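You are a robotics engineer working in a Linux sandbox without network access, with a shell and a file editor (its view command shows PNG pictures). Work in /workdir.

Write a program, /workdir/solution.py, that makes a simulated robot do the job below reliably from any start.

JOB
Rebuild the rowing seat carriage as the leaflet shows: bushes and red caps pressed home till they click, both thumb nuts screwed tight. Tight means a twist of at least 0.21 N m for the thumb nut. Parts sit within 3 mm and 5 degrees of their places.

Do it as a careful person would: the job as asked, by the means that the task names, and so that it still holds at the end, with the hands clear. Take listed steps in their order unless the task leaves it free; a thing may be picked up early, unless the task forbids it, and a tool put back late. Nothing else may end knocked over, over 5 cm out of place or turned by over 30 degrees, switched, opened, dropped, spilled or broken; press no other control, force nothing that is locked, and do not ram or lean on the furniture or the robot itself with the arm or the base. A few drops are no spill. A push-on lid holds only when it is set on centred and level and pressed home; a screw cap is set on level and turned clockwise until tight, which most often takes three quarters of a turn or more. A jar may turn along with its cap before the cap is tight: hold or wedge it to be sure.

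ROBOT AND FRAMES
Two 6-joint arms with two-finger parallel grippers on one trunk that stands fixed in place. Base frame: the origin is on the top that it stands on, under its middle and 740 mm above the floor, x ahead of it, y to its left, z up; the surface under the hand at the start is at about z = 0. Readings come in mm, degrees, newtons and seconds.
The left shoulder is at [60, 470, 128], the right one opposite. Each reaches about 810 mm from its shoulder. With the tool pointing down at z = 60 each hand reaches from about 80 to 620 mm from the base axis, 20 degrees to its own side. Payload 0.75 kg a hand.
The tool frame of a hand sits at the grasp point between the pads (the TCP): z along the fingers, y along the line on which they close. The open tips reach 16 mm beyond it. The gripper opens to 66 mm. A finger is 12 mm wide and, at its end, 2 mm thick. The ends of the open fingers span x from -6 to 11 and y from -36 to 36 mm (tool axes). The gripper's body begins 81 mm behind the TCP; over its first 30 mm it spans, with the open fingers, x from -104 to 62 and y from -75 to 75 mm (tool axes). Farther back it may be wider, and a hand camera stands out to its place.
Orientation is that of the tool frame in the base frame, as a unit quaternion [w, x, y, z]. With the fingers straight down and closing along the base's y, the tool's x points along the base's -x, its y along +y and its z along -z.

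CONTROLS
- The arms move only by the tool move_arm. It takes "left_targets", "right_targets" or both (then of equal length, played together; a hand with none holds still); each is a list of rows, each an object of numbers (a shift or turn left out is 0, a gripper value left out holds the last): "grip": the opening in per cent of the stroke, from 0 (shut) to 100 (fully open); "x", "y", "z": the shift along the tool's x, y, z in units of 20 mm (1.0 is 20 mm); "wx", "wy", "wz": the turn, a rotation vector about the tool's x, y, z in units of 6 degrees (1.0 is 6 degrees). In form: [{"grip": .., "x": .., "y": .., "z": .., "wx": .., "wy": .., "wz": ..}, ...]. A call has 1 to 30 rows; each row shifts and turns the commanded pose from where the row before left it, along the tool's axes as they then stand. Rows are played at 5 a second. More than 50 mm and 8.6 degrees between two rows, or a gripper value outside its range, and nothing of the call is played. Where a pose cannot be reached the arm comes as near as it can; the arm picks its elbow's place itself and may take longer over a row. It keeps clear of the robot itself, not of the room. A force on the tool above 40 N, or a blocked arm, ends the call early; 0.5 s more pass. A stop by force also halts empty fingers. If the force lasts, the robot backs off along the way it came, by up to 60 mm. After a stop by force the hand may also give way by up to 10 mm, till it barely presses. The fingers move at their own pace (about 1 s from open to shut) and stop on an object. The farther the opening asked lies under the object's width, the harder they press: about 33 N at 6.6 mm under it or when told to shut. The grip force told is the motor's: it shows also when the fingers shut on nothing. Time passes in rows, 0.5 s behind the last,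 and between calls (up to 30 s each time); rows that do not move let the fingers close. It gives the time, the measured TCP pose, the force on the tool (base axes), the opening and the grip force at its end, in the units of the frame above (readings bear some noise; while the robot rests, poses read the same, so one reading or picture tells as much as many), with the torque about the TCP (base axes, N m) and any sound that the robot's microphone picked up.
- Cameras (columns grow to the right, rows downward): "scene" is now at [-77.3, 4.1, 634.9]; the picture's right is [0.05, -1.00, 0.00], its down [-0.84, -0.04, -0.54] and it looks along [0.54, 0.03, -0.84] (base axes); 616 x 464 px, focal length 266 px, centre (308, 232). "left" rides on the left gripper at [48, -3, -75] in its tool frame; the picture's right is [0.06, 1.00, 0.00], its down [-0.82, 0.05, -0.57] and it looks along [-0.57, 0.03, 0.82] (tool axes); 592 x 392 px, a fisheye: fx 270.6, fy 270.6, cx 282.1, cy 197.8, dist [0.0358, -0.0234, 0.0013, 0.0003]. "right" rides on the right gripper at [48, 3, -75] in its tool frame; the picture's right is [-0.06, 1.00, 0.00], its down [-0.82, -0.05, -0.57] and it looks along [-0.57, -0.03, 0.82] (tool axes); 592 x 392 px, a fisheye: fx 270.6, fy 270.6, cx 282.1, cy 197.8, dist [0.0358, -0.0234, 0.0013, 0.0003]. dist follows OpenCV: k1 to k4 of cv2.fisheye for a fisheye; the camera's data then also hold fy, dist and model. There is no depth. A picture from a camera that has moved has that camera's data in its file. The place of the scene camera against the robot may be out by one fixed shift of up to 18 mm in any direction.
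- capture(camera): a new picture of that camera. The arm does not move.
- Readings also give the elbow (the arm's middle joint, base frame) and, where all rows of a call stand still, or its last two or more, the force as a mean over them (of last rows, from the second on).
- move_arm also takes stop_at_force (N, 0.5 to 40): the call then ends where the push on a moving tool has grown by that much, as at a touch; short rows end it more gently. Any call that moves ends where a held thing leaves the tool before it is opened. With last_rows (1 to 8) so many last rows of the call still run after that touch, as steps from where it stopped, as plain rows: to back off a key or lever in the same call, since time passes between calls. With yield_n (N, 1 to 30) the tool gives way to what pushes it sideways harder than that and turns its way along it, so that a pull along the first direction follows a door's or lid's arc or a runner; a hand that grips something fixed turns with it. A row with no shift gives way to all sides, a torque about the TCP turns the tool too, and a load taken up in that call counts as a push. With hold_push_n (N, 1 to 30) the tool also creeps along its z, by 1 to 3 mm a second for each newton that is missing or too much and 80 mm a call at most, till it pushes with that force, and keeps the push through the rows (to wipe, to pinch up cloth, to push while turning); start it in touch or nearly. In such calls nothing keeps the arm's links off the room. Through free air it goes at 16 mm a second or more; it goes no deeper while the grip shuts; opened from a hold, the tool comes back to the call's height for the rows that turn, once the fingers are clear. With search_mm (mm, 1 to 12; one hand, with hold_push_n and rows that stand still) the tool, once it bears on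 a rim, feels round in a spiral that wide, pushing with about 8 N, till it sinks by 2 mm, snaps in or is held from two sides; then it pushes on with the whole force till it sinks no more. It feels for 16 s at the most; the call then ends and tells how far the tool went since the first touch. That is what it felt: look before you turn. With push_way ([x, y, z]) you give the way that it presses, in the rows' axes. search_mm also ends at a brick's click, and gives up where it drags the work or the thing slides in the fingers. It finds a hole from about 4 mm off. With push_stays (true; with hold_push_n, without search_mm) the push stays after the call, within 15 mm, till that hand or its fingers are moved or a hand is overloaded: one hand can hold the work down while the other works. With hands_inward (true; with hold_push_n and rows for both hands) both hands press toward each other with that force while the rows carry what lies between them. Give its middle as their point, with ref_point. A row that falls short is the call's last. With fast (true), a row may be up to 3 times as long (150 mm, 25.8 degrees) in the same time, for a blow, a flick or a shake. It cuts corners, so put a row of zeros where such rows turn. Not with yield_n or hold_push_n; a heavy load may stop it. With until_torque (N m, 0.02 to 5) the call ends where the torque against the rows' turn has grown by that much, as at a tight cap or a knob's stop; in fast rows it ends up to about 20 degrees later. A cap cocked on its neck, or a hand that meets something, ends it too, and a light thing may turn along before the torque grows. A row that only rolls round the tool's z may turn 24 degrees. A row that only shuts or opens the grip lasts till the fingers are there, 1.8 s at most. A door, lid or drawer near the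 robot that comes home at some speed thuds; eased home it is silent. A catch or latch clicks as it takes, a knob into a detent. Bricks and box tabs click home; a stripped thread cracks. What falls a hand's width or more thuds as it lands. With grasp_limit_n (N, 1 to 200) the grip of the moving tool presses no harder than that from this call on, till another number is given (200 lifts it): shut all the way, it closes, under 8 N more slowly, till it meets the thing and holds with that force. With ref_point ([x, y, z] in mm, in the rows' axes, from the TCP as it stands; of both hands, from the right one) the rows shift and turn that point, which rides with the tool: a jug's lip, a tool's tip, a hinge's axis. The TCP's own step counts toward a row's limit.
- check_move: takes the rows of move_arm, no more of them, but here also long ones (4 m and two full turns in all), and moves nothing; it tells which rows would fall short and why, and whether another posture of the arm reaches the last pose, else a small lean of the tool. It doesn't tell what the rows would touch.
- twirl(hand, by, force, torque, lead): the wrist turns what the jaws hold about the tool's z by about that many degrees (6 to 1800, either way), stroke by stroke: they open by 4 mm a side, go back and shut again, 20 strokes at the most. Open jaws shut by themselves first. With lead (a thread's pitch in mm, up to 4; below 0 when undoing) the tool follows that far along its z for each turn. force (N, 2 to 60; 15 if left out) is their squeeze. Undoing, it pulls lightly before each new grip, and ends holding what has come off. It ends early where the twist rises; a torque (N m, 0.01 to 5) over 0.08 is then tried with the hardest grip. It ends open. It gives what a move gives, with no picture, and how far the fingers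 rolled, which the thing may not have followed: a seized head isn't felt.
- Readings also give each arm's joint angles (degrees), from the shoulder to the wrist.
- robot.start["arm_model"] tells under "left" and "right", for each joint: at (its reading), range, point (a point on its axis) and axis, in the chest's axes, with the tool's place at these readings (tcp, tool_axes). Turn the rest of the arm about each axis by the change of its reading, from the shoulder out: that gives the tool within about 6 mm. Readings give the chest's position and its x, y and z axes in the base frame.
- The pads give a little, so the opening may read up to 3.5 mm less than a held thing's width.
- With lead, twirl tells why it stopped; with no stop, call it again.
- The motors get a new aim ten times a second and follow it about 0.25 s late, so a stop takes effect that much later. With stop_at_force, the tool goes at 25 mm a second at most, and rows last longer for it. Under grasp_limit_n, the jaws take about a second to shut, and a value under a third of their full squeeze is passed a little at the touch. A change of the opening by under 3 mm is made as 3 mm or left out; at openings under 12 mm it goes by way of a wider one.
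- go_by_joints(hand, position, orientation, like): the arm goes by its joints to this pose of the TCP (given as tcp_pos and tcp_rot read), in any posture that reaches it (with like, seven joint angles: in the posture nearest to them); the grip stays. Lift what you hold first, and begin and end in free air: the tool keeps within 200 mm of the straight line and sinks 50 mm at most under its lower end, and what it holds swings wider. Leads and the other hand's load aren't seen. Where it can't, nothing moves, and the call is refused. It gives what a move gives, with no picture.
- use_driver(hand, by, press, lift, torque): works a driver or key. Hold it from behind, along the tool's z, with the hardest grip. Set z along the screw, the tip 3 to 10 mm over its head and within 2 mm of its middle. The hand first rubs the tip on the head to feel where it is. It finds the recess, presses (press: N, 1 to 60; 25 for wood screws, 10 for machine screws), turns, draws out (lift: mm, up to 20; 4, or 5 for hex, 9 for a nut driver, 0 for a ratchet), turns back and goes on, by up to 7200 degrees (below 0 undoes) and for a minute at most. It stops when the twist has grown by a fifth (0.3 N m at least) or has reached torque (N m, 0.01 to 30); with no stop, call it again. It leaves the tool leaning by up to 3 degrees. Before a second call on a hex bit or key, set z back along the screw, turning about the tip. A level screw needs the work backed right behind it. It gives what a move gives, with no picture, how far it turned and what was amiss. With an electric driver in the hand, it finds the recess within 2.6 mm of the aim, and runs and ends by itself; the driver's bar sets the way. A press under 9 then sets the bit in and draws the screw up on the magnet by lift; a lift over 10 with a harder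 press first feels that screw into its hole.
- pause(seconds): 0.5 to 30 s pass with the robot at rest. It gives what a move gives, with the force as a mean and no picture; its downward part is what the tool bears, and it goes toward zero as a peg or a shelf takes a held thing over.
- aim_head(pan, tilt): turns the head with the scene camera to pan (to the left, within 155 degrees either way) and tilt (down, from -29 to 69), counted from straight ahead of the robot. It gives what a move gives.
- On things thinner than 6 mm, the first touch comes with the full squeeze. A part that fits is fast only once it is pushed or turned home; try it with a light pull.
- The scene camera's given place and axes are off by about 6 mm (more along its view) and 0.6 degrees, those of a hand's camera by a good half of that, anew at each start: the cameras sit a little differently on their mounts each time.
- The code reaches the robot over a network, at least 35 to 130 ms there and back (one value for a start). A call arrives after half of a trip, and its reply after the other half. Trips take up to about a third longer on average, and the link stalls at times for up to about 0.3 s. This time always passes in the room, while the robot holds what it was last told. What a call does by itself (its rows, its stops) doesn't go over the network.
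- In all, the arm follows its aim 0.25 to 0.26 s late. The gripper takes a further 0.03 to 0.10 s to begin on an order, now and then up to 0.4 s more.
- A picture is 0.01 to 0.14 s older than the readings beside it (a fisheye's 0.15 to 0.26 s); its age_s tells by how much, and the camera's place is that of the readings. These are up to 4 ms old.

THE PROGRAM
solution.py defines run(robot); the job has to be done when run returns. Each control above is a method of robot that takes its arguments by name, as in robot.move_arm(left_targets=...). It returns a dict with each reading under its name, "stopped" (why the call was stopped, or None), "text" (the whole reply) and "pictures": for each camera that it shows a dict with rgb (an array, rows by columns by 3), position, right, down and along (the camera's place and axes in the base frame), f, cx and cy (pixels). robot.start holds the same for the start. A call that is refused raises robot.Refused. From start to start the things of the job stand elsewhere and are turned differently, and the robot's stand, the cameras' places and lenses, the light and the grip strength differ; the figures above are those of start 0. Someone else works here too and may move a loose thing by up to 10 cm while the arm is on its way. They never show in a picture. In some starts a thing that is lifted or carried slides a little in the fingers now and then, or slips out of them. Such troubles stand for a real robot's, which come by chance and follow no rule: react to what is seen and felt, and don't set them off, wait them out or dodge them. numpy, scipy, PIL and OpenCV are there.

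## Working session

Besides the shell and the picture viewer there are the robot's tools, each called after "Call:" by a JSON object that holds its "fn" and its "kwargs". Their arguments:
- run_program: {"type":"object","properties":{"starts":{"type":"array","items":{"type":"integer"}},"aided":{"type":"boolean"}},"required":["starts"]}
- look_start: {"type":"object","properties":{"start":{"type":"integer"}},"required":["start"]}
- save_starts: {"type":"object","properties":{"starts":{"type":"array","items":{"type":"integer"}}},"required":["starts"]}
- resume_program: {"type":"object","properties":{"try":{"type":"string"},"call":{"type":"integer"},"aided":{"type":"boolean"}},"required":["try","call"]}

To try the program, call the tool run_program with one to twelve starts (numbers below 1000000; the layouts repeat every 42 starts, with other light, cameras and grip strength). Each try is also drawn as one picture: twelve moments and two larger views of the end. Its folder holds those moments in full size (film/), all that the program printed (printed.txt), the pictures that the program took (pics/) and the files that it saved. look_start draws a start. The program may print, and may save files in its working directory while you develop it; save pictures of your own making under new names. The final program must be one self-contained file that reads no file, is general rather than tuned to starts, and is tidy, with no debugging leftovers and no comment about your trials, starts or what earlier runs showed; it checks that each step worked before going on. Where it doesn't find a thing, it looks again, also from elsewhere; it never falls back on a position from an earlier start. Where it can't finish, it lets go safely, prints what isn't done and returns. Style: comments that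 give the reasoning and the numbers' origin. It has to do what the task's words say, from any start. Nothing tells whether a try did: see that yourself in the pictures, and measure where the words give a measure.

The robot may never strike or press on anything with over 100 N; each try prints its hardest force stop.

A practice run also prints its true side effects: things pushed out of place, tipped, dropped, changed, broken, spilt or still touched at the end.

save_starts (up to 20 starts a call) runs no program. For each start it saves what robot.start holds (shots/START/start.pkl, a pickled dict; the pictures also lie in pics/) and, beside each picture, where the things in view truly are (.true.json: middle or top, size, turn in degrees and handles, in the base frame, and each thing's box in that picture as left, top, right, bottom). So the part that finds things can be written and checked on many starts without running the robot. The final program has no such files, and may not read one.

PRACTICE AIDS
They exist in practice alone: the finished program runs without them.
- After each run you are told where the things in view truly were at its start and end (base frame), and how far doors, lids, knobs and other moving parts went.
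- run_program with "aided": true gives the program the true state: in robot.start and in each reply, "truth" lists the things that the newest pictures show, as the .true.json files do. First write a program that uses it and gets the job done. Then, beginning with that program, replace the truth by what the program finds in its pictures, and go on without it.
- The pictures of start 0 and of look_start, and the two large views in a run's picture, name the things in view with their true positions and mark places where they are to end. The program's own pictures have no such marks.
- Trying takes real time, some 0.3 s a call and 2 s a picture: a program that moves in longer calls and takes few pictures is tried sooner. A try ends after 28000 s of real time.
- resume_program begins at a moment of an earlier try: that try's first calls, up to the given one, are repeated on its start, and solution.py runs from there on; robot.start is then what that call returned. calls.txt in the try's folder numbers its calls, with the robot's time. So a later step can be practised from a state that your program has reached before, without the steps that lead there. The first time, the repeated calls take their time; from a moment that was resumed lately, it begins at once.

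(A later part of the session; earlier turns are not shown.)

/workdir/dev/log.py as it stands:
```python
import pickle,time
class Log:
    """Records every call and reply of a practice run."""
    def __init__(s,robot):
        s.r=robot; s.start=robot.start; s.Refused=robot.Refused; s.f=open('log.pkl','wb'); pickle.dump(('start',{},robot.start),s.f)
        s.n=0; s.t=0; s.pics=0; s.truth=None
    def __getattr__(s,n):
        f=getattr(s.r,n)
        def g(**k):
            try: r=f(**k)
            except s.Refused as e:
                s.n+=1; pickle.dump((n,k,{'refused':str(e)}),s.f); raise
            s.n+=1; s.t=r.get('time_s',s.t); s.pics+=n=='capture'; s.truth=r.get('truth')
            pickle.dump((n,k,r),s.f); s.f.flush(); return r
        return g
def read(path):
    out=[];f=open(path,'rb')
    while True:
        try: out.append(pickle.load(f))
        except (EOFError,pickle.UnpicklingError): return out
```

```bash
        """Bring the held part down on its pin and let it go. Gives it as it was left, and whether it is fast."""
        hand, kind = self.right, step.kind
        hand.clicked = False
        if kind is NUT:
            hand.reach(self.holding_at(step, step.seat, yaw), step.proud + 1)
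            tight = self.screw(step)
        elif kind is CAP:
            self.push_on(step, yaw)
        else:
            self.lower(step, yaw)
        self.mounted = Part(kind, pose([step.pin.x, step.pin.y, step.seat]))
        self.room.fitted.append(self.mounted)
        self.fast = tight if kind is NUT else hand.clicked or not step.proud
        hand.load = None
        hand.grip(max(hand.width, kind.opening - 1))
        hand.withdraw(step.pin.top + (22 if kind is not PLATE else 60) + max(step.seat + kind.height - step.pin.top, 0) - carry(hand.tool(), TIP * Z)[2])

    def press(self, step):
        """Press a bush or a cap home with the fingertips. True if it clicked."""
        hand, top = self.right, step.seat + step.kind.height
        # On a bush the tips stand on the flange, either side of the axle's end.
        opening = 17 if step.kind is BUSH else 6
        yaw = self.best_yaw(step, lambda yaw: self.tips_at(step, top, yaw), opening, ())
        hand.travel(hand.nearest(self.tips_at(step, top + step.proud + 22, yaw)), opening)
        hand.settle(self.tips_at(step, top + step.proud + 6, yaw))
        hand.clicked = False
        hand.reach(self.tips_at(step, top - 25, yaw), 26, self.PRESS)
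        hand.withdraw(top + step.proud + 25 - carry(hand.tool(), TIP * Z)[2])
        return hand.clicked

    def inspect(self, step):
        """The part that is seen on a pin, or None. Looks from a second and third side if need be."""
        hand, kind, tried = self.right, step.kind, []
        spread = [1.5, 1.5, 4, 2, 2, 1] if kind is PLATE else [1, 1, 4, 0.3, 0.3, 10 if kind.flutes else 0]
        for look in range(3):
            if look or length(hand.tool()[:2, 3] - self.on_pin(step, 0)[:2, 3]) > 70:
                yaw = self.best_yaw(step, lambda yaw: self.tips_at(step, 125, yaw), STROKE, tried)
                view = hand.look_from(self.tips_at(step, 200 if kind is PLATE else 145, yaw))
            else:
                hand.grip(STROKE) if hand.width < kind.opening - 3 else None
                view = hand.look()
            tried.append(heading(-hand.tool()[:3, 0]))
            place, share = max((fit_part(view, view.pose, Part(kind, self.on_pin(step, height)), spread)
                                for height in {step.seat, step.seat + (step.proud or 10)}), key=lambda fit: fit[1])
            say("   check", share, step_to(place, self.on_pin(step, step.seat)))  #DEV
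            if share > 0.5:
                return Part(kind, place)
        return None

    def secure(self, step):
        """See that the part on a pin is down on its seat and, where it has to be, pressed or screwed fast."""
        hand, kind = self.right, step.kind
        for attempt in range(4):
            if not self.fast and kind is BUSH and not attempt:
                self.fast = self.press(step)
            part = self.inspect(step)
            if part is None and not self.fast:
                self.room.fitted.remove(self.mounted)
                self.mounted = None
                self.room.upset.add(kind)
                raise Trouble(f"the {kind.name} is not on its pin")
            # The eye judges the height to about 2 mm.
            down = part is None or carry(part.place, kind.hull)[:, 2].max() < step.seat + kind.height + 4
            if down and self.fast:
                return
            if kind in (BUSH, CAP):
                self.fast = self.press(step) or (down and attempt > 0)
            else:
                self.regrip(step, part)
        raise Trouble(f"the {kind.name} does not go home")

    def regrip(self, step, part):
        """Take a part again that has stuck on its pin or is not yet tight, and go on with it."""
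        hand = self.right
        yaw = (hand.best_grasp(part)[1] if step.kind is PLATE else
               self.best_yaw(step, lambda yaw: hand.grasp(part, yaw, 0), step.kind.opening))
        tool = hand.grasp(part, yaw, 0)
        hand.travel(hand.nearest(hand.above(part, tool, max(25, step.pin.top + 20 - part.middle[2]))), step.kind.opening)
        hand.take(part, tool)
        self.room.fitted.remove(self.mounted)
        self.mounted = None
        self.put_on(step, heading((invert(self.belief.frame()) @ part.place)[:3, 0]) * (step.kind is not PLATE))

    def recover(self, step):
        """Get the hands clear after a mishap, and find out where things now are."""
        fell = None
        for hand in self.hands:
            if hand.load is not None and not hand.holds(hand.load.kind):
                fell, hand.load = hand.carried, None
                self.room.upset.add(fell.kind)
            for _ in range(4):
                if hand.gap(hand.angles, hand.shape(hand.width)) < hand.MARGIN:
                    hand.withdraw(30)
        if fell and self.mounted is None and length(fell.middle[:2] - self.on_pin(step, 0)[:2, 3]) < 80:
            self.use(self.right)
            if self.inspect(step):
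                self.mounted, self.fast = Part(step.kind, pose([step.pin.x, step.pin.y, step.seat])), not step.proud
                self.room.fitted.append(self.mounted)
        if self.mounted is not None:
            return
        if self.right.load is not None:
            self.right.get_bearings()
            return
        self.overview()
        if fell:
            self.look_round(fell.middle)

    def do(self, step):
        self.mounted, self.fast, self.tried = None, False, []
        trouble = None
        for _ in range(8):
            try:
                if trouble:
                    self.recover(step)
                if self.mounted is None:
                    self.fetch(step.kind)
                    self.put_on(step, self.aim(step))
                self.secure(step)
                return
            except (Trouble, self.robot.Refused) as error:
                trouble = error
                say("TROUBLE", error)  #DEV
        raise Trouble(trouble)

    def finish(self):
        """Put down what is still held, and take both hands away."""
        for hand in self.hands:
            if hand.load is not None:
                self.hand_over(self.use(hand))
        for hand in self.hands:
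            hand.rest()


def run(robot):
    robot = logged(robot)  #DEV
    job, done = Job(robot), 0
    try:
        job.survey()
        for step in STEPS:
            say("STEP", done, step.kind.name); checkpoint(job, done)  #DEV
            job.do(step)
            done += 1
            if step.kind is PLATE:
                # What lay under the plate is now in sight.
                job.overview()
    except (Trouble, robot.Refused) as trouble:
        print(f"Stopped: {trouble}. Not done: {', '.join(step.kind.name for step in STEPS[done:])}.")
    job.finish()
E
python3 - <<'E'
import sys; sys.path.insert(0,'/workdir/dev')
from ed import *
sub('45_parts.py','''        self.widths = 2 * (self.outside[:, 0].min() + 0.8), 2 * self.radius
''','''        self.widths = 2 * (self.outside[:, 0].min() + 0.8), 2 * self.radius
        self.opening = 2 * self.radius + 12     # of the fingers that are to take it
''')
sub('47_plate.py','''    widths = thickness, thickness
''','''    widths, opening = (thickness, thickness), 17.0
''')
sub('10_base.py','import combinations, product','import combinations, product, repeat')
sub('50_room.py','''    def spare(self''','''    def on_table(self, points):
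        """Whether points of the grid lie well within the table's edge."""
        return (self.top & IN_REACH)[tuple(((points[..., :2] - CORNER) // CELL).astype(int).T)]

    def spare(self''')
E
cat > build.py <<'E'
import glob,sys
body=''.join(open(f).read() for f in sorted(glob.glob('/workdir/src/*.py')))
clean=''.join(l for l in body.splitlines(True) if '#DEV' not in l)
open('/workdir/dev/S.py','w').write(body+'\ndef say(*a,**k): print(*a)\ndef keep(*a,**k): pass\ndef checkpoint(*a): pass\ndef logged(r): return r\n')
if len(sys.argv)>1:
    open('/workdir/solution.py','w').write(clean if sys.argv[1]=='final' else body+'\n\n'+open('/workdir/dev/devhead.py').read()+(open(sys.argv[1]).read() if sys.argv[1]!='dev' else ''))
E
cat >> dev/devhead.py <<'E'
def _plain(job):
    def parts(ps): return [(p.kind.name,p.place,p.score,p.close) for p in ps]
    r=job.room
    return dict(mean=job.belief.mean,cov=job.belief.cov,fitted=parts(r.fitted),loose=parts(r.loose),upset=[k.name for k in r.upset],heights=r.heights.astype(np.float16),top=r.top,
      hands=[dict({k:getattr(h,k) for k in('angles','command','sure','way','lag','lag_cov','bias')},reading={k:v for k,v in h.reading.items() if k not in('pictures','truth')}) for h in job.hands])
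_cp=open('states.pkl','wb')
def checkpoint(job,done):
    pickle.dump((done,_log[0].n,_plain(job)),_cp); _cp.flush()
_run=run
def run(robot):
    try: _run(robot)
    except Exception: say(traceback.format_exc()); print('CRASH')
E
python3 build.py dev && cd dev && cat > t33.py <<'E'
from replay import *
from mont import mont
import time,glob
ims=[]
for run in('015_start0','015_start3','015_start7','014_start2'):
    R=Replay(run); j=Job(R); t=time.time()
    try: j.survey()
    except End: print('end',R.n,R.asked[0])
    print(time.time()-t)
    ims.append(heightmap(j.room))
    for k in KINDS:
        t=time.time(); j.candidate(k); print('  ',round(time.time()-t,2))
mont(ims,2,'/workdir/tmp/a.png',.9)
E
sed -i 's/for pl,r,h in room.posts(): cv2.circle(im,px(pl\[:3,3\]),int(r\*3\/CELL),(255,255,255),1)/for pl,sh in room.things(): cv2.polylines(im,[cv2.convexHull(np.array([px(p) for p in carry(pl,sh.hull)]))],True,(255,255,255),1)/' replay.py && python3 t33.py 2>&1 | cut -c1-900
```

```text
scene frame 0.9539473684210527 [314.94 -73.55  -0.3    0.82  -0.22  -6.76   0.1    0.29  -0.  ]
loose side plate [ 388. -388.   20.] 0 1.00; spacer sleeve [212.  370.5  20. ] 0 1.00; push cap [ 165.75 -307.25    8.  ] 0 0.99; spacer sleeve [ 90.25 190.25  20.  ] 0 0.98; spacer ring [250.5   84.75   4.  ] 0 0.98; spacer ring [317.5  65.5   4. ] 0 0.98; thumb nut [ 282.5 -242.5   12.5] 0 0.98; push cap [194.5 -56.    8. ] 0 0.97; bronze bush [443.25 285.75   8.  ] 0 0.97; thumb nut [ 363.25 -220.75   12.5 ] 0 0.96; bronze bush [ 452.  -133.5    8. ] 0 0.95; guide roller [204.75 173.5   11.  ] 0 0.93; seat roller [419.25  95.25  24.85] 0 0.90; seat roller [513.5  204.75  24.85] 0 0.89; guide roller [455.25  14.5   11.  ] 0 0.89; guide roller [478.5 430.5  11. ] 0 0.59; spacer ring [ 307.25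 -445.5     4.  ] 0 0.56; spacer sleeve [427.  374.5  20. ] 0 0.53; seat roller [548.75 118.25  24.85] 0 0.45; thumb nut [452.75 464.    12.5 ] 0 0.41; bronze bush [372. 372.   8.] 0 0.38;
   fell short [ 0.18  2.4  -5.28  0.04  2.71  0.05] [-64.85  53.95  21.69   0.    94.35   0.01] force: 0.1
right_joint angles: [0.2, -32.2, 0.0, 99.2, -0.2, 112.7, 0.3]
right_elbow: [-49.9, -470.0, 414.1]
left joints allow a turn about the tool's z of: [170.0, -170.0]
chest position: [-0.2, 0.0, 127.9]
chest axes: [[1.0, 0.0, 0.0], [0.0, 1.0, 0.0], [0.0, 0.0, 1.0]]
head pan, tilt: [-0.1, 59.9]
   frame left 1.0 109 [-1.88  5.03  2.55 -0.69 -0.25 -0.46]
end 6 go_by_joints
3.2012269496917725
candidate spacer ring 1.8678209314206737 right [250.5   84.75   4.  ] [0. 0. 1.] 0.9817417 -78.97084078061845 0
   0.17
candidate seat roller 3.002699704784773 left [419.25  95.25  24.85] [0. 0. 1.] 0.90286845 -46.19381444279828 0
   0.46
candidate bronze bush 0.0008174028757313074 right [ 452.  -133.5    8. ] [0. 0. 1.] 0.94571114 40.62895401085184 0
   0.3
candidate guide roller 3.0026125424694308 left [204.75 173.5   11.  ] [0. 0. 1.] 0.92645174 -63.947371158463724 0
   0.39
candidate spacer sleeve 3.0023880873156856 left [ 90.25 190.25  20.  ] [0. 0. 1.] 0.98230636 -83.78797142751615 0
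   0.5
candidate thumb nut 0.002440518892496095 right [ 282.5 -242.5   12.5] [0. 0. 1.] 0.9782848 45.61086033154252 0
   0.16
candidate push cap 0.0008174028757312202 right [ 165.75 -307.25    8.  ] [0. 0. 1.] 0.99068123 56.93593443393538 0
   0.17
scene frame 0.9671052631578947 [324.74 -77.94   0.25   0.29   0.17  -1.25  -0.04   0.13   0.01]
loose side plate [ 448. -360.   20.] 0 1.00; thumb nut [ 231.25 -466.5    12.5 ] 0 0.99; thumb nut [ 180.75 -214.5    12.5 ] 0 0.99; push cap [ 306.5  -444.75    8.  ] 0 0.99; spacer ring [339.25  94.5    4.  ] 0 0.99; spacer sleeve [341.5 190.5  20. ] 0 0.99; push cap [ 436.75 -156.75    8.  ] 0 0.98; spacer ring [158.5 -41.5   4. ] 0 0.97; bronze bush [451.25 -33.5    8.  ] 0 0.97; spacer sleeve [389.5  212.75  20.  ] 0 0.97; bronze bush [494.5 -84.    8. ] 0 0.96; guide roller [254.25 256.    11.  ] 0 0.91; seat roller [400.75 119.25  24.85] 0 0.91; guide roller [196.   204.75  11.  ] 0 0.91; seat roller [278.5  325.75  24.85] 0 0.83; spacer ring [412.  222.5   4. ] 0 0.70; spacer ring [361.75 200.     4.  ] 0 0.66; guide roller [482.25 428.    11.  ] 0 0.62; spacer sleeve [435.25 372.75  20.  ] 0 0.56; seat roller [568.    37.5   24.85] 0 0.49; bronze bush [412.75 371.25   8.  ] 0 0.
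   frame left 0.9894736842105263 95 [ 4.56 -0.56  2.44  0.78 -3.3  -4.72]
   frame left 1.0 98 [ 0.84  1.89 -0.13 -0.2   0.04 -0.1 ]
   frame left 1.0 135 [-0.57 -0.87 -1.88  0.16 -0.07 -0.22]
   frame right 1.0 103 [ 3.02  9.47  3.58  1.58 -2.54  0.69]
   frame right 1.0 133 [-0.1   0.28 -0.24  0.03 -0.12  0.05]
   frame right 1.0 92 [ 1.06 -1.38  0.04 -0.07  0.01 -0.03]
loose side plate [ 452. -360.   20.] 0 1.00; thumb nut [ 232.75 -467.25   12.5 ] 0 0.99; spacer ring [340.75  94.25   4.  ] 0 0.99; thumb nut [ 182.5 -216.    12.5] 0 0.99; push cap [ 308.  -445.5    8. ] 0 0.99; spacer sleeve [342.5  189.75  20.  ] 0 0.98; push cap [ 438.5 -157.5    8. ] 0 0.98; bronze bush [453.5 -34.5   8. ] 0 0.97; spacer ring [160.  -42.5   4. ] 0 0.97; spacer sleeve [391.25 212.    20.  ] 0 0.97; bronze bush [496.   -84.75   8.  ] 0 0.96; guide roller [255.25 255.25  11.  ] 0 0.92; seat roller [402.5  118.5   24.85] 0 0.91; guide roller [197.5 204.   11. ] 0 0.91; seat roller [280.   325.5   24.85] 0 0.83; spacer ring [412.75 221.5    4.  ] 0 0.70; spacer ring [363.25 199.25   4.  ] 0 0.66; guide roller [483.25 427.25  11.  ] 0 0.62; spacer sleeve [436.75 372.    20.  ] 0 0.56; seat roller [569.5   36.75  24.85] 0 0.49; bronze bush [413.75 370.5    8.  ] 0 0.39; th
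7.502882242202759
candidate spacer ring 0.001031025163830622 right [160.  -42.5   4. ] [0. 0. 1.] 0.9711194 76.8214989927574 0
   0.26
candidate seat roller 3.026651649888557 left [402.5  118.5   24.85] [0. 0. 1.] 0.9101066 -45.73462684617553 0
   0.75
candidate bronze bush 1.1869559870287505 right [496.   -84.75   8.  ] [0. 0. 1.] 0.9597174 161.45732444047255 0
   0.29
candidate guide roller 3.0267343501083706 left [197.5 204.   11. ] [0. 0. 1.] 0.9061179 -62.64778035494828 0
   0.85
candidate spacer sleeve 3.0266965739893448 left [391.25 212.    20.  ] [0. 0. 1.] 0.96625847 -37.90549736181015 0
   0.82
candidate thumb nut 0.004544210114513423 right [ 232.75 -467.25   12.5 ] [0. 0. 1.] 0.9937714 -14.088515467017366 0
   0.17
candidate push cap 0.0004847583150276038 right [ 308.  -445.5    8. ] [0. 0. 1.] 0.9867171 5.639702366852952 0
   0.18
scene frame 0.9605263157894737 [327.84 -91.38  -0.16  -0.35  -0.06   6.32   0.     0.06  -0.  ]
loose side plate [ 296. -452.   20.] 0 1.00; bronze bush [274.5  192.75   8.  ] 0 0.97; bronze bush [408.75 170.5    8.  ] 0 0.95; spacer sleeve [201.5  240.75  20.  ] 0 0.95; spacer sleeve [395.25  86.5   20.  ] 0 0.95; spacer ring [386.5 241.5   4. ] 0 0.94; push cap [ 188.   -315.25    8.  ] 0 0.94; thumb nut [ 222.5  -148.75   12.5 ] 0 0.93; thumb nut [129.5 -49.5  12.5] 0 0.92; spacer ring [207.25 -46.5    4.  ] 0 0.90; guide roller [111.25 188.    11.  ] 0 0.80; guide roller [630.25 256.75  11.  ] 0 0.75; seat roller [234.5  346.5   24.85] 0 0.75; push cap [ 252.   -506.25    8.  ] 0 0.71; guide roller [486.25 405.5   11.  ] 0 0.61; spacer sleeve [437.75 353.5   20.  ] 0 0.52; spacer ring [ 388.75 -502.5     4.  ] 0 0.48; seat roller [637.5  527.    24.85] 0 0.45; seat roller [ 570.25 -331.25   24.85] 0 0.43; thumb nut [ 152.75 -438.25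   12.5 ] 0 0.36;
   frame left 0.9803921568627451 102 [ 9.3  -5.51  1.63 -1.1   1.95  1.34]
   frame left 0.99 100 [ 2.71 -0.51  1.   -0.22  0.22  0.25]
   frame left 1.0 135 [-0.67 -0.17 -1.07  0.04  0.22 -0.05]
   frame right 1.0 104 [ 1.2  -3.62 -0.27  0.37 -0.08  0.22]
   frame right 1.0 132 [-1.07 -0.61 -0.76  0.   -0.28  0.04]
   frame right 1.0 92 [ 2.44 -0.32  2.25  0.28  0.08 -0.11]
loose side plate [ 292. -444.   20.] 0 1.00; bronze bush [268.75 201.5    8.  ] 0 0.97; spacer sleeve [195.25 248.75  20.  ] 0 0.95; spacer sleeve [388.75  95.25  20.  ] 0 0.95; spacer ring [380.75 250.25   4.  ] 0 0.95; push cap [ 183.25 -306.5     8.  ] 0 0.94; bronze bush [402.5  179.25   8.  ] 0 0.94; thumb nut [ 217.75 -140.75   12.5 ] 0 0.93; thumb nut [124.  -41.5  12.5] 0 0.91; spacer ring [201.5 -38.5   4. ] 0 0.90; guide roller [105.5 196.   11. ] 0 0.81; guide roller [623.25 266.5   11.  ] 0 0.75; seat roller [228.   355.25  24.85] 0 0.74; push cap [ 247.25 -496.75    8.  ] 0 0.70; guide roller [480.  414.5  11. ] 0 0.61; spacer sleeve [431.25 362.25  20.  ] 0 0.52; spacer ring [409.5  100.75   4.  ] 0 0.52; seat roller [630.25 536.75  24.85] 0 0.45; seat roller [ 564.   -321.     24.85] 0 0.43; thumb nut [ 148.   -428.75   12.5 ] 0 0.36;
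8.37293815612793
candidate spacer ring 0.1393297115115028 right [201.5 -38.5   4. ] [0. 0. 1.] 0.90324485 56.852405700409335 0
   0.4
candidate seat roller 3.0016608523997106 left [228.   355.25  24.85] [0. 0. 1.] 0.7448763 -34.37361577461469 0
   0.95
candidate bronze bush 3.002212901148478 left [268.75 201.5    8.  ] [0. 0. 1.] 0.97367615 -52.15973703002819 0
   0.4
candidate guide roller 3.0021643549879333 left [105.5 196.   11. ] [0. 0. 1.] 0.8072888 -80.595312580329 0
   0.4
candidate spacer sleeve 3.0019418307756567 left [195.25 248.75  20.  ] [0. 0. 1.] 0.9537276 -58.592950752449006 0
   0.52
candidate thumb nut 0.21049567488819018 right [124.  -41.5  12.5] [0. 0. 1.] 0.9068112 36.51632841377338 0
   0.12
candidate push cap 0.004618177645318701 right [ 183.25 -306.5     8.  ] [0. 0. 1.] 0.9426341 52.99569091915642 0
   0.1
scene frame 0.9671052631578947 [251.53 -84.38   0.22   0.04  -0.33  -3.24   0.16  -0.13  -0.01]
loose side plate [ 392. -444.   20.] 0 1.00; push cap [  87.25 -173.5     8.  ] 0 0.99; thumb nut [ 123.25 -243.25   12.5 ] 0 0.97; thumb nut [ 222.25 -441.5    12.5 ] 0 0.97; spacer ring [33.5  84.75  4.  ] 0 0.96; push cap [ 430.25 -205.5     8.  ] 0 0.96; bronze bush [400.75 103.25   8.  ] 0 0.95; guide roller [230.5   95.25  11.  ] 0 0.93; bronze bush [ 394.5  -143.25    8.  ] 0 0.93; spacer ring [233.75 162.5    4.  ] 0 0.92; guide roller [206.5 265.5  11. ] 0 0.89; spacer sleeve [286.5  248.75  20.  ] 0 0.88; seat roller [376.     0.    24.85] 0 0.87; spacer sleeve [  99.25 -105.75   20.  ] 0 0.83; seat roller [437.5  267.25  24.85] 0 0.79; spacer sleeve [355.25 357.75  20.  ] 0 0.52; spacer ring [ 473.5 -400.     4. ] 0 0.49; guide roller [400.75 412.    11.  ] 0 0.46; seat roller [483.25 105.5   24.85] 0 0.43; bronze bush [140.  625.5   8. ] 0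 0.41; thumb nut [ 128.75 -432.     1
   frame left 0.9423076923076923 104 [-14.89  -6.65  -1.88   0.83  -1.97  -1.9 ]
   frame left 1.0 99 [-0.4   0.97  0.24 -0.15 -0.15  0.01]
   frame left 1.0 127 [-0.42 -0.45 -0.96  0.38 -0.15 -0.11]
   frame right 0.9903846153846154 104 [-5.    1.39  2.89  0.77 -0.99  0.66]
   frame right 1.0 122 [-1.8   1.66 -0.01  0.17 -0.28  0.13]
   frame right 1.0 96 [ 1.59 -1.57 -1.04 -0.21 -0.14 -0.07]
loose side plate [ 408. -436.   20.] 0 1.00; push cap [ 102.5 -166.5    8. ] 0 0.99; thumb nut [ 237.75 -435.25   12.5 ] 0 0.97; thumb nut [ 139.25 -236.     12.5 ] 0 0.97; spacer ring [48.75 92.    4.  ] 0 0.96; push cap [ 448.   -199.25    8.  ] 0 0.96; bronze bush [419.25 112.     8.  ] 0 0.96; guide roller [247.25 103.25  11.  ] 0 0.94; bronze bush [ 412. -136.    8.] 0 0.93; spacer ring [251.25 170.5    4.  ] 0 0.93; guide roller [223.25 274.5   11.  ] 0 0.91; spacer sleeve [304.75 258.5   20.  ] 0 0.89; seat roller [393.5    8.    24.85] 0 0.87; spacer sleeve [115.25 -99.25  20.  ] 0 0.83; seat roller [456.75 277.5   24.85] 0 0.78; spacer sleeve [373.5 368.   20. ] 0 0.52; spacer ring [ 492.  -393.5    4. ] 0 0.49; guide roller [420. 424.  11.] 0 0.46; seat roller [502.25 113.5   24.85] 0 0.43; bronze bush [156.75 637.5    8.  ] 0 0.41; thumb nut [ 144.75 -424.75   12.5 ] 0 0.36;
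7.1350014209747314
candidate spacer ring 1.1578884680058819 right [48.75 92.    4.  ] [0. 0. 1.] 0.96449983 16.156561310788405 0
   0.14
candidate seat roller 3.009326467203133 left [456.75 277.5   24.85] [0. 0. 1.] 0.77802974 -25.864584714004987 0
   0.44
candidate bronze bush 0.0005238445039946396 right [ 412. -136.    8.] [0. 0. 1.] 0.93208826 43.52221191382863 0
   0.36
candidate guide roller 3.0088707152494276 left [223.25 274.5   11.  ] [0. 0. 1.] 0.90583915 -50.1252433254867 0
   0.42
candidate spacer sleeve 0.0009487455660151427 right [115.25 -99.25  20.  ] [0. 0. 1.] 0.83406734 81.54364494202467 0
   0.35
candidate thumb nut 0.06020428019154286 right [ 237.75 -435.25   12.5 ] [0. 0. 1.] 0.9748081 -18.870047177273165 0
   0.17
candidate push cap 0.0009419423932943002 right [ 102.5 -166.5    8. ] [0. 0. 1.] 0.9876675 82.05222460437145 0
   0.25
```

View /workdir/tmp/a.png

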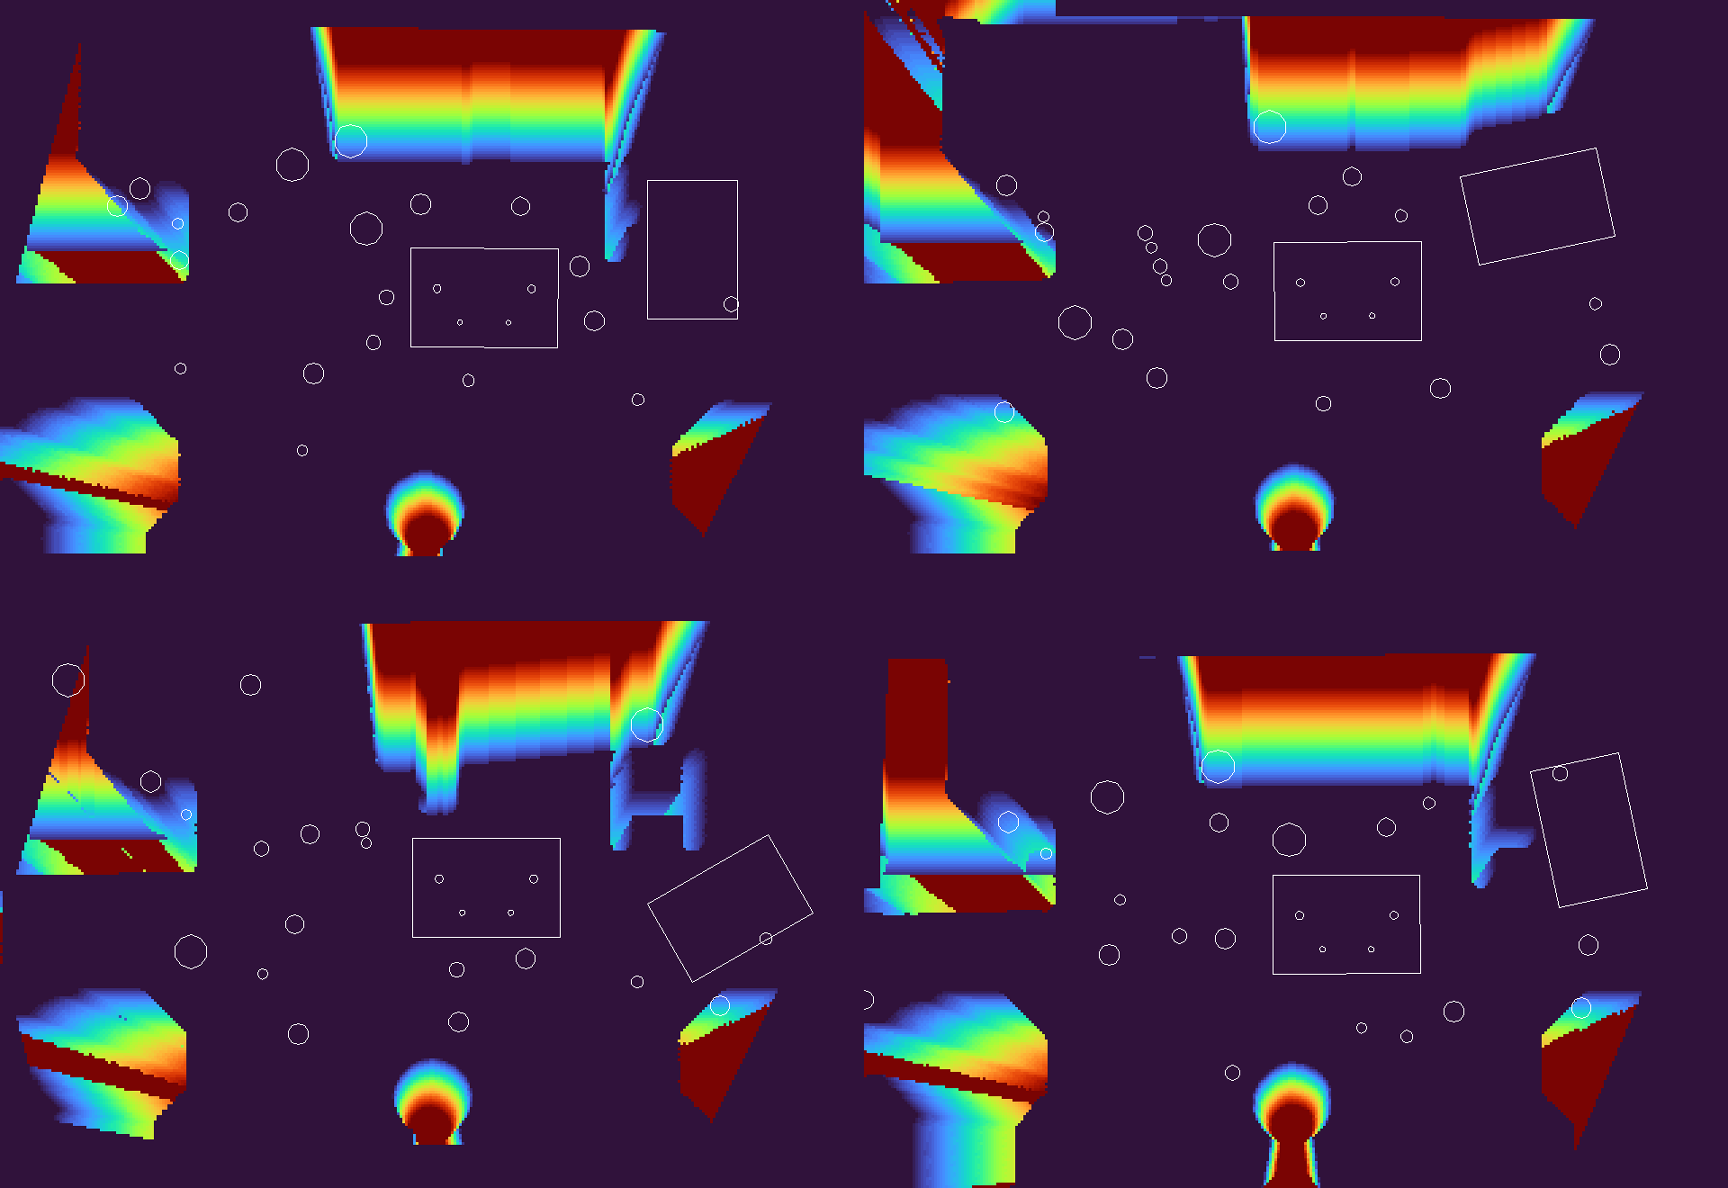

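```bash
cd /workdir; ls; wc -l src/*.py; cat build.py; cat dev/devhead.py
```

```text
build.py
dev
pics
runs
shots
solution.py
src
src_ctx3
start0
tmp
   90 src/10_base.py
  219 src/20_view.py
  353 src/30_arm.py
   83 src/40_things.py
  171 src/45_parts.py
   53 src/47_plate.py
  180 src/50_room.py
  322 src/60_hand.py
  476 src/70_job.py
 1947 total
import glob,sys
body=''.join(open(f).read() for f in sorted(glob.glob('/workdir/src/*.py')))
clean=''.join(l for l in body.splitlines(True) if '#DEV' not in l)
open('/workdir/dev/S.py','w').write(body+'\ndef say(*a,**k): print(*a)\ndef keep(*a,**k): pass\ndef checkpoint(*a): pass\ndef logged(r): return r\n')
if len(sys.argv)>1:
    open('/workdir/solution.py','w').write(clean if sys.argv[1]=='final' else body+'\n\n'+open('/workdir/dev/devhead.py').read()+(open(sys.argv[1]).read() if sys.argv[1]!='dev' else ''))
import sys,pickle,traceback; sys.path.insert(0,'/workdir/dev')
from log import Log
np.set_printoptions(precision=1,suppress=True,linewidth=220)
_notes=open('notes.txt','w'); _log=[None]
def say(*a):
    L=_log[0]
    print(f"[{L.n} p{L.pics} t{L.t:.0f}]",*[f"{x:.2f}" if isinstance(x,(float,np.floating)) else x for x in a],file=_notes,flush=True)
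def logged(robot):
    _log[0]=Log(robot); return _log[0]
_kept=open('kept.pkl','wb')
def keep(tag,view,**k):
    pickle.dump(dict(tag=tag,n=view.n,pose=view.pose,usable=np.packbits(view.usable>0),**k),_kept); _kept.flush()
_init=View.__init__
def _new(s,p): _init(s,p); s.n=_log[0].n
View.__init__=_new
def _plain(job):
    def parts(ps): return [(p.kind.name,p.place,p.score,p.close) for p in ps]
    r=job.room
    return dict(mean=job.belief.mean,cov=job.belief.cov,fitted=parts(r.fitted),loose=parts(r.loose),upset=[k.name for k in r.upset],heights=r.heights.astype(np.float16),top=r.top,
      hands=[dict({k:getattr(h,k) for k in('angles','command','sure','way','lag','lag_cov','bias')},reading={k:v for k,v in h.reading.items() if k not in('pictures','truth')}) for h in job.hands])
_cp=open('states.pkl','wb')
def checkpoint(job,done):
    pickle.dump((done,_log[0].n,_plain(job)),_cp); _cp.flush()
_run=run
def run(robot):
    try: _run(robot)
    except Exception: say(traceback.format_exc()); print('CRASH')
```

```bash
cd /workdir; cat src/10_base.py src/20_view.py
```

```text
"""Rebuild the rowing seat carriage as its leaflet shows."""
import re
from collections import namedtuple
from copy import copy
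from functools import cache, cached_property
from itertools import combinations, product, repeat

import cv2
import numpy as np
from scipy.spatial.transform import Rotation

X, Y, Z = np.eye(3)


# ------------------------------------------------------------------ geometry
# Lengths are in mm and angles in degrees. A pose is a 4 x 4 matrix; a step is
# six numbers, a shift and a rotation vector, both in the parent's axes.

def turn(vector):
    return cv2.Rodrigues(np.radians(vector, dtype=float))[0]


def turn_of(axes):
    return np.degrees(cv2.Rodrigues(np.ascontiguousarray(axes))[0].ravel())


def pose(position=(0, 0, 0), axes=np.eye(3)):
    result = np.eye(4)
    result[:3, :3], result[:3, 3] = axes, position
    return result


def invert(place):
    return pose(-place[:3, 3] @ place[:3, :3], place[:3, :3].T)


def carry(place, points):
    return np.asarray(points, float) @ place[:3, :3].T + place[:3, 3]


def nudge(place, step):
    return pose(place[:3, 3] + step[:3], turn(step[3:]) @ place[:3, :3])


def shifted(place, shift):
    return pose(place[:3, 3] + shift, place[:3, :3])


def step_to(goal, place):
    return np.r_[goal[:3, 3] - place[:3, 3], turn_of(goal[:3, :3] @ place[:3, :3].T)]


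def length(vector):
    return np.linalg.norm(vector, axis=-1)


def unit(vector):
    return vector / (length(vector)[..., None] + 1e-12)


def heading(vector):
    return np.degrees(np.arctan2(vector[1], vector[0]))


def wrap(angle):
    return (angle + 180) % 360 - 180


def off_upright(axis):
    return np.degrees(np.arccos(np.clip(axis[2], -1, 1)))


def ramp(value, zero, one):
    return np.clip((value - zero) / (one - zero), 0, 1)


def spokes(count):
    """Level unit vectors, evenly spread round the circle."""
    angle = np.arange(count) * 2 * np.pi / count
    return np.c_[np.cos(angle), np.sin(angle), 0 * angle]


def slopes(place_of, state):
    """How the pose place_of(state) changes with each entry of the state."""
    here = place_of(state)
    return np.array([step_to(place_of(state + d), here) for d in 0.05 * np.eye(len(state))]).T / 0.05


class Trouble(Exception):
    """A step cannot be done as things stand."""


# ------------------------------------------------------------------ pictures

class View:
    """A picture, its lens, and the best known pose of the camera that took it."""

    def __init__(self, picture):
        self.rgb = picture["rgb"].astype(np.float32)
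        axes = np.array([picture["right"], picture["down"], picture["along"]]).T
        self.pose = pose(picture["position"], Rotation.from_matrix(axes).as_matrix())
        self.focal = np.array([picture["f"], picture.get("fy", picture["f"])])
        self.centre = np.array([picture["cx"], picture["cy"]]) - 0.5
        self.dist = picture.get("dist")
        # Where the room is seen. A fisheye's picture ends 305 px from its middle.
        height, width = self.rgb.shape[:2]
        self.usable = np.ones((height, width), np.float32)
        if self.dist is not None:
            rows, columns = np.mgrid[:height, :width]
            self.usable[np.hypot(columns - self.centre[0], rows - self.centre[1]) > 290] = 0

    def pixels(self, points):
        """Project points that are given in the camera's axes."""
        if self.dist is None:
            return points[..., :2] / np.maximum(points[..., 2:], 1) * self.focal + self.centre
        radius = length(points[..., :2]) + 1e-9
        angle = np.minimum(np.arctan2(radius, points[..., 2]), 1.6)
        return points[..., :2] * (angle * self._bend(angle) / radius)[..., None] * self.focal + self.centre

    def _bend(self, angle):
        square, (k1, k2, k3, k4) = angle * angle, self.dist
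        return 1 + square * (k1 + square * (k2 + square * (k3 + square * k4)))

    def project(self, points):
        return self.pixels(carry(invert(self.pose), points))

    def rays(self, pixels):
        flat = (np.asarray(pixels, float) - self.centre) / self.focal
        radius = length(flat)[..., None] + 1e-9
        angle = np.arctan(radius) if self.dist is None else radius
        for _ in range(0 if self.dist is None else 6):
            angle = radius / self._bend(angle)
        return np.concatenate([flat * np.sin(angle) / radius, np.cos(angle)], -1) @ self.pose[:3, :3].T

    def on_level(self, pixels, height):
        """Where the pixels' rays meet a level plane; far away if they never do."""
        rays, eye = self.rays(pixels), self.pose[:3, 3]
        return eye + rays * (max(eye[2] - height, 1) / np.maximum(-rays[..., 2:], 0.02))

    def cover(self, pixels, margin=3):
        """Mark the convex hull of these pixels as hidden."""
        hull = cv2.convexHull(np.clip(pixels, -3000, 3000).round().astype(np.int32))
        cv2.fillConvexPoly(self.usable, hull, 0)
        cv2.polylines(self.usable, [hull], True, 0, 2 * margin)

    def without(self, silhouettes):
        """A copy in which these hulls, too, are hidden."""
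        view = copy(self)
        view.tones, view.table, view.usable = self.tones, self.table, self.usable.copy()
        for pixels in silhouettes:
            view.cover(pixels, 2)
        return view

    @cached_property
    def tones(self):
        """Redness, yellowness and lightness, as log ratios to the table nearby.

        The table is the light wood that fills most of each picture. Measuring
        against it takes out the camera's colour cast and the patches of sun.
        """
        red, green, blue = cv2.split(np.log(cv2.GaussianBlur(self.rgb, (0, 0), 0.6) + 8))
        tones = np.dstack([red - green, green - blue, (red + green + blue) / 3])
        wood = (abs(tones[..., 0] - 0.12) < 0.17) & (abs(tones[..., 1] - 0.28) < 0.18) & (tones[..., 2] > 4.2)
        wood &= self.usable > 0
        usual = np.median(tones[wood], axis=0) if wood.sum() > 500 else np.array([0.12, 0.25, 5.0])
        table = (table_misfit(tones - usual) < 0.7) & (self.usable > 0)
        small = cv2.resize(np.dstack([(tones - usual) * table[..., None], table]).astype(np.float32),
                           None, fx=0.25, fy=0.25, interpolation=cv2.INTER_AREA)
        wide = cv2.GaussianBlur(small, (0, 0), 10)
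        near = cv2.GaussianBlur(small, (0, 0), 2.5) + 0.1 * wide
        local = np.dstack([wide[..., :2] / (wide[..., 3:] + 0.02), near[..., 2] / (near[..., 3] + 0.002)])
        return (tones - usual - cv2.resize(local, tones.shape[1::-1])).astype(np.float32)

    @cached_property
    def table(self):
        """From 0 to 1, how much each pixel looks like the bare table."""
        return ramp(table_misfit(self.tones), 1.2, 0.8) * self.usable


def table_misfit(tones):
    """Under 1 for the table's tones. Sunlight warms the wood as it lightens it, and shade cools it."""
    red, yellow, light = np.moveaxis(tones, -1, 0)
    sun = np.clip(light, -0.4, 0.6)
    red, yellow = (tone - np.clip(tone, np.minimum(0.1 * sun, 0), np.maximum(0.16 * sun, 0)) for tone in (red, yellow))
    return np.maximum.reduce([abs(red) / 0.08, abs(yellow) / 0.15, abs(red + yellow) / 0.16, abs(light) / 1.1])


def sample(image, pixels):
    """Bilinear samples of an image; zero outside it."""
    flat = pixels.reshape(-1, 2).astype(np.float32)
    block = np.resize(flat, (len(flat) // 512 + 1, 512, 2))
    values = cv2.remap(image, block, None, cv2.INTER_LINEAR)
    return values.reshape((-1,) + image.shape[2:])[:len(flat)].reshape(pixels.shape[:-1] + image.shape[2:])


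# ------------------------------------------------------------------ fitting edges

Edges = namedtuple("Edges", "points along outward")
Fit = namedtuple("Fit", "state cov share count")


def straight(start, end, outward, spacing=4.0, trim=2.0):
    """Points on a straight edge, short of its corners."""
    start, end = np.array(start, float), np.array(end, float)
    span, along = length(end - start), unit(end - start)
    points = start + np.linspace(trim, span - trim, max(int(span / spacing), 3))[:, None] * along
    return Edges(points, np.tile(along, (len(points), 1)), np.tile(outward, (len(points), 1)).astype(float))


def joined(edges):
    return Edges(*map(np.concatenate, zip(*edges)))


def outline(view, place, edges):
    """Pixels and outward normals of edges whose owner has this pose in the camera."""
    pixels, ahead, outside = (view.pixels(carry(place, edges.points + 0.2 * way))
                              for way in (0, edges.along, edges.outward))
    normals = unit((ahead - pixels)[:, ::-1] * [1, -1])
    return pixels, normals * np.where(((outside - pixels) * normals).sum(1) < 0, -1, 1)[:, None]


def any_change(colours):
    """Strength of a colour step of either sign, along profiles sampled every half pixel."""
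    return length(colours[:, 3:] - colours[:, :-3]) / np.sqrt(3)


def to_lighter(colours):
    light = colours.mean(-1)
    return light[:, 3:] - light[:, :-3]


def to_wood(colours):
    """A step from grey metal to wood: red less blue, scaled so that the metal reads zero."""
    inside = colours[:, :3].mean(1) + 1
    warmth = colours[..., 0] - colours[..., 2] * np.median(inside[:, 0] / inside[:, 2])
    return warmth[:, 3:] - warmth[:, :-3]


def find_edges(view, pixels, normals, span, strength_of):
    """Offset of the clearest step within span pixels along each normal, if seen, and if clear."""
    offsets = np.arange(-span - 1.25, span + 1.3, 0.5)
    probes = pixels[:, None] + offsets[:, None] * normals[:, None]
    seen = sample(view.usable, probes).min(1) > 0.9
    if not seen.any():
        return np.zeros(len(pixels)), seen, seen
    strength = np.zeros((len(pixels), len(offsets) - 3))
    strength[seen] = strength_of(sample(view.rgb, probes[seen]))
    middles = offsets[3:] - 0.75
    before, here, after = strength[:, :-2], strength[:, 1:-1], strength[:, 2:]
    peaks = np.where((here >= before) & (here >= after), here, 0)
    best = np.arange(len(pixels)), (peaks * np.exp(-0.5 * (middles[1:-1] / span) ** 2)).argmax(1)
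    bend = np.minimum(before[best] - 2 * here[best] + after[best], -1e-6)
    # The grain of the pictures makes steps of up to about 5 grey levels.
    return (middles[best[1] + 1] + 0.25 * np.clip((before[best] - after[best]) / bend, -1, 1),
            seen, peaks[best] > 6)


def fit_edges(view, edges_of, place_of, mean, cov, spans, strength_of=any_change, state=None):
    """Kalman update of a state from the edges of a thing whose pose in the camera is place_of(state).

    The edges are sought within ever smaller spans. share is the part of the
    count of points in view that end up within 0.8 px of a clear edge.
    """
    state = mean if state is None else state
    for span in spans:
        place = place_of(state)
        edges = edges_of(place)
        pixels, normals = outline(view, place, edges)
        offsets, seen, clear = find_edges(view, pixels, normals, span, strength_of)
        if clear.sum() < 6:
            return Fit(mean, cov, 0.0, int(seen.sum()))
        moves = np.array([((view.pixels(carry(nudge(place, d), edges.points)) - pixels) * normals).sum(1) / 0.05
                          for d in 0.05 * np.eye(6)] + [np.ones(len(pixels))]).T
        # The seventh unknown: blur and shading make a whole outline look up to 0.25 px larger or smaller.
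        chain = np.vstack([slopes(place_of, state), 0 * state])
        spread, back = chain @ cov @ chain.T + np.diag([0] * 6 + [0.25 ** 2]), chain @ (mean - state)
        misses = offsets
        for _ in range(5):
            # Neighbouring points err alike, so all together count as 16 readings good to 0.25 px.
            weights = clear / (1 + (misses / (0.3 * span)) ** 2) ** 2 * min(16 / clear.sum(), 0.3) / 0.25 ** 2
            information = moves.T @ (moves * weights[:, None])
            blend = np.linalg.inv(np.eye(7) + information @ spread)
            pull = blend @ moves.T @ (weights * (offsets - moves @ back))
            misses = offsets - moves @ (back + spread @ pull)
        gain = cov @ chain.T
        state = mean + gain @ pull
    cov = cov - gain @ blend @ information @ gain.T
    return Fit(state, (cov + cov.T) / 2, (clear & (abs(misses) < 0.8)).sum() / seen.sum(), int(seen.sum()))


def search_edges(view, edges, place_of, mean, cov, inside, reaches=(7, 5, 3, 2)):
    """A start for fit_edges: the likely state in which the image 'inside' falls most across the edges."""
    random = np.random.default_rng(0)
    place, chain = place_of(mean), slopes(place_of, mean)
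    spread = chain @ cov @ chain.T + 1e-6 * np.eye(6)
    edges = Edges(*(part[::max(len(part) // 60, 1)] for part in edges))
    best, scatter = np.zeros(6), 1.5 * spread
    for reach in reaches:
        normals = outline(view, nudge(place, best), edges)[1]
        steps = np.vstack([best, random.multivariate_normal(best, scatter, 2500)])
        axes = Rotation.from_rotvec(steps[:, 3:], degrees=True).as_matrix() @ place[:3, :3]
        pixels = view.pixels(edges.points @ axes.transpose(0, 2, 1) + place[:3, 3] + steps[:, None, :3])
        soft = cv2.GaussianBlur(inside, (0, 0), 0.35 * reach)
        inner, outer = pixels - reach * normals, pixels + reach * normals
        score = ((sample(soft, inner) - sample(soft, outer))
                 * sample(view.usable, inner) * sample(view.usable, outer)).mean(1)
        good = steps[np.argsort(-score)[:15]]
        best, scatter = good[0], (good - good[0]).T @ (good - good[0]) / len(good) + 0.002 * spread
    return mean + cov @ chain.T @ np.linalg.solve(spread, best)
```

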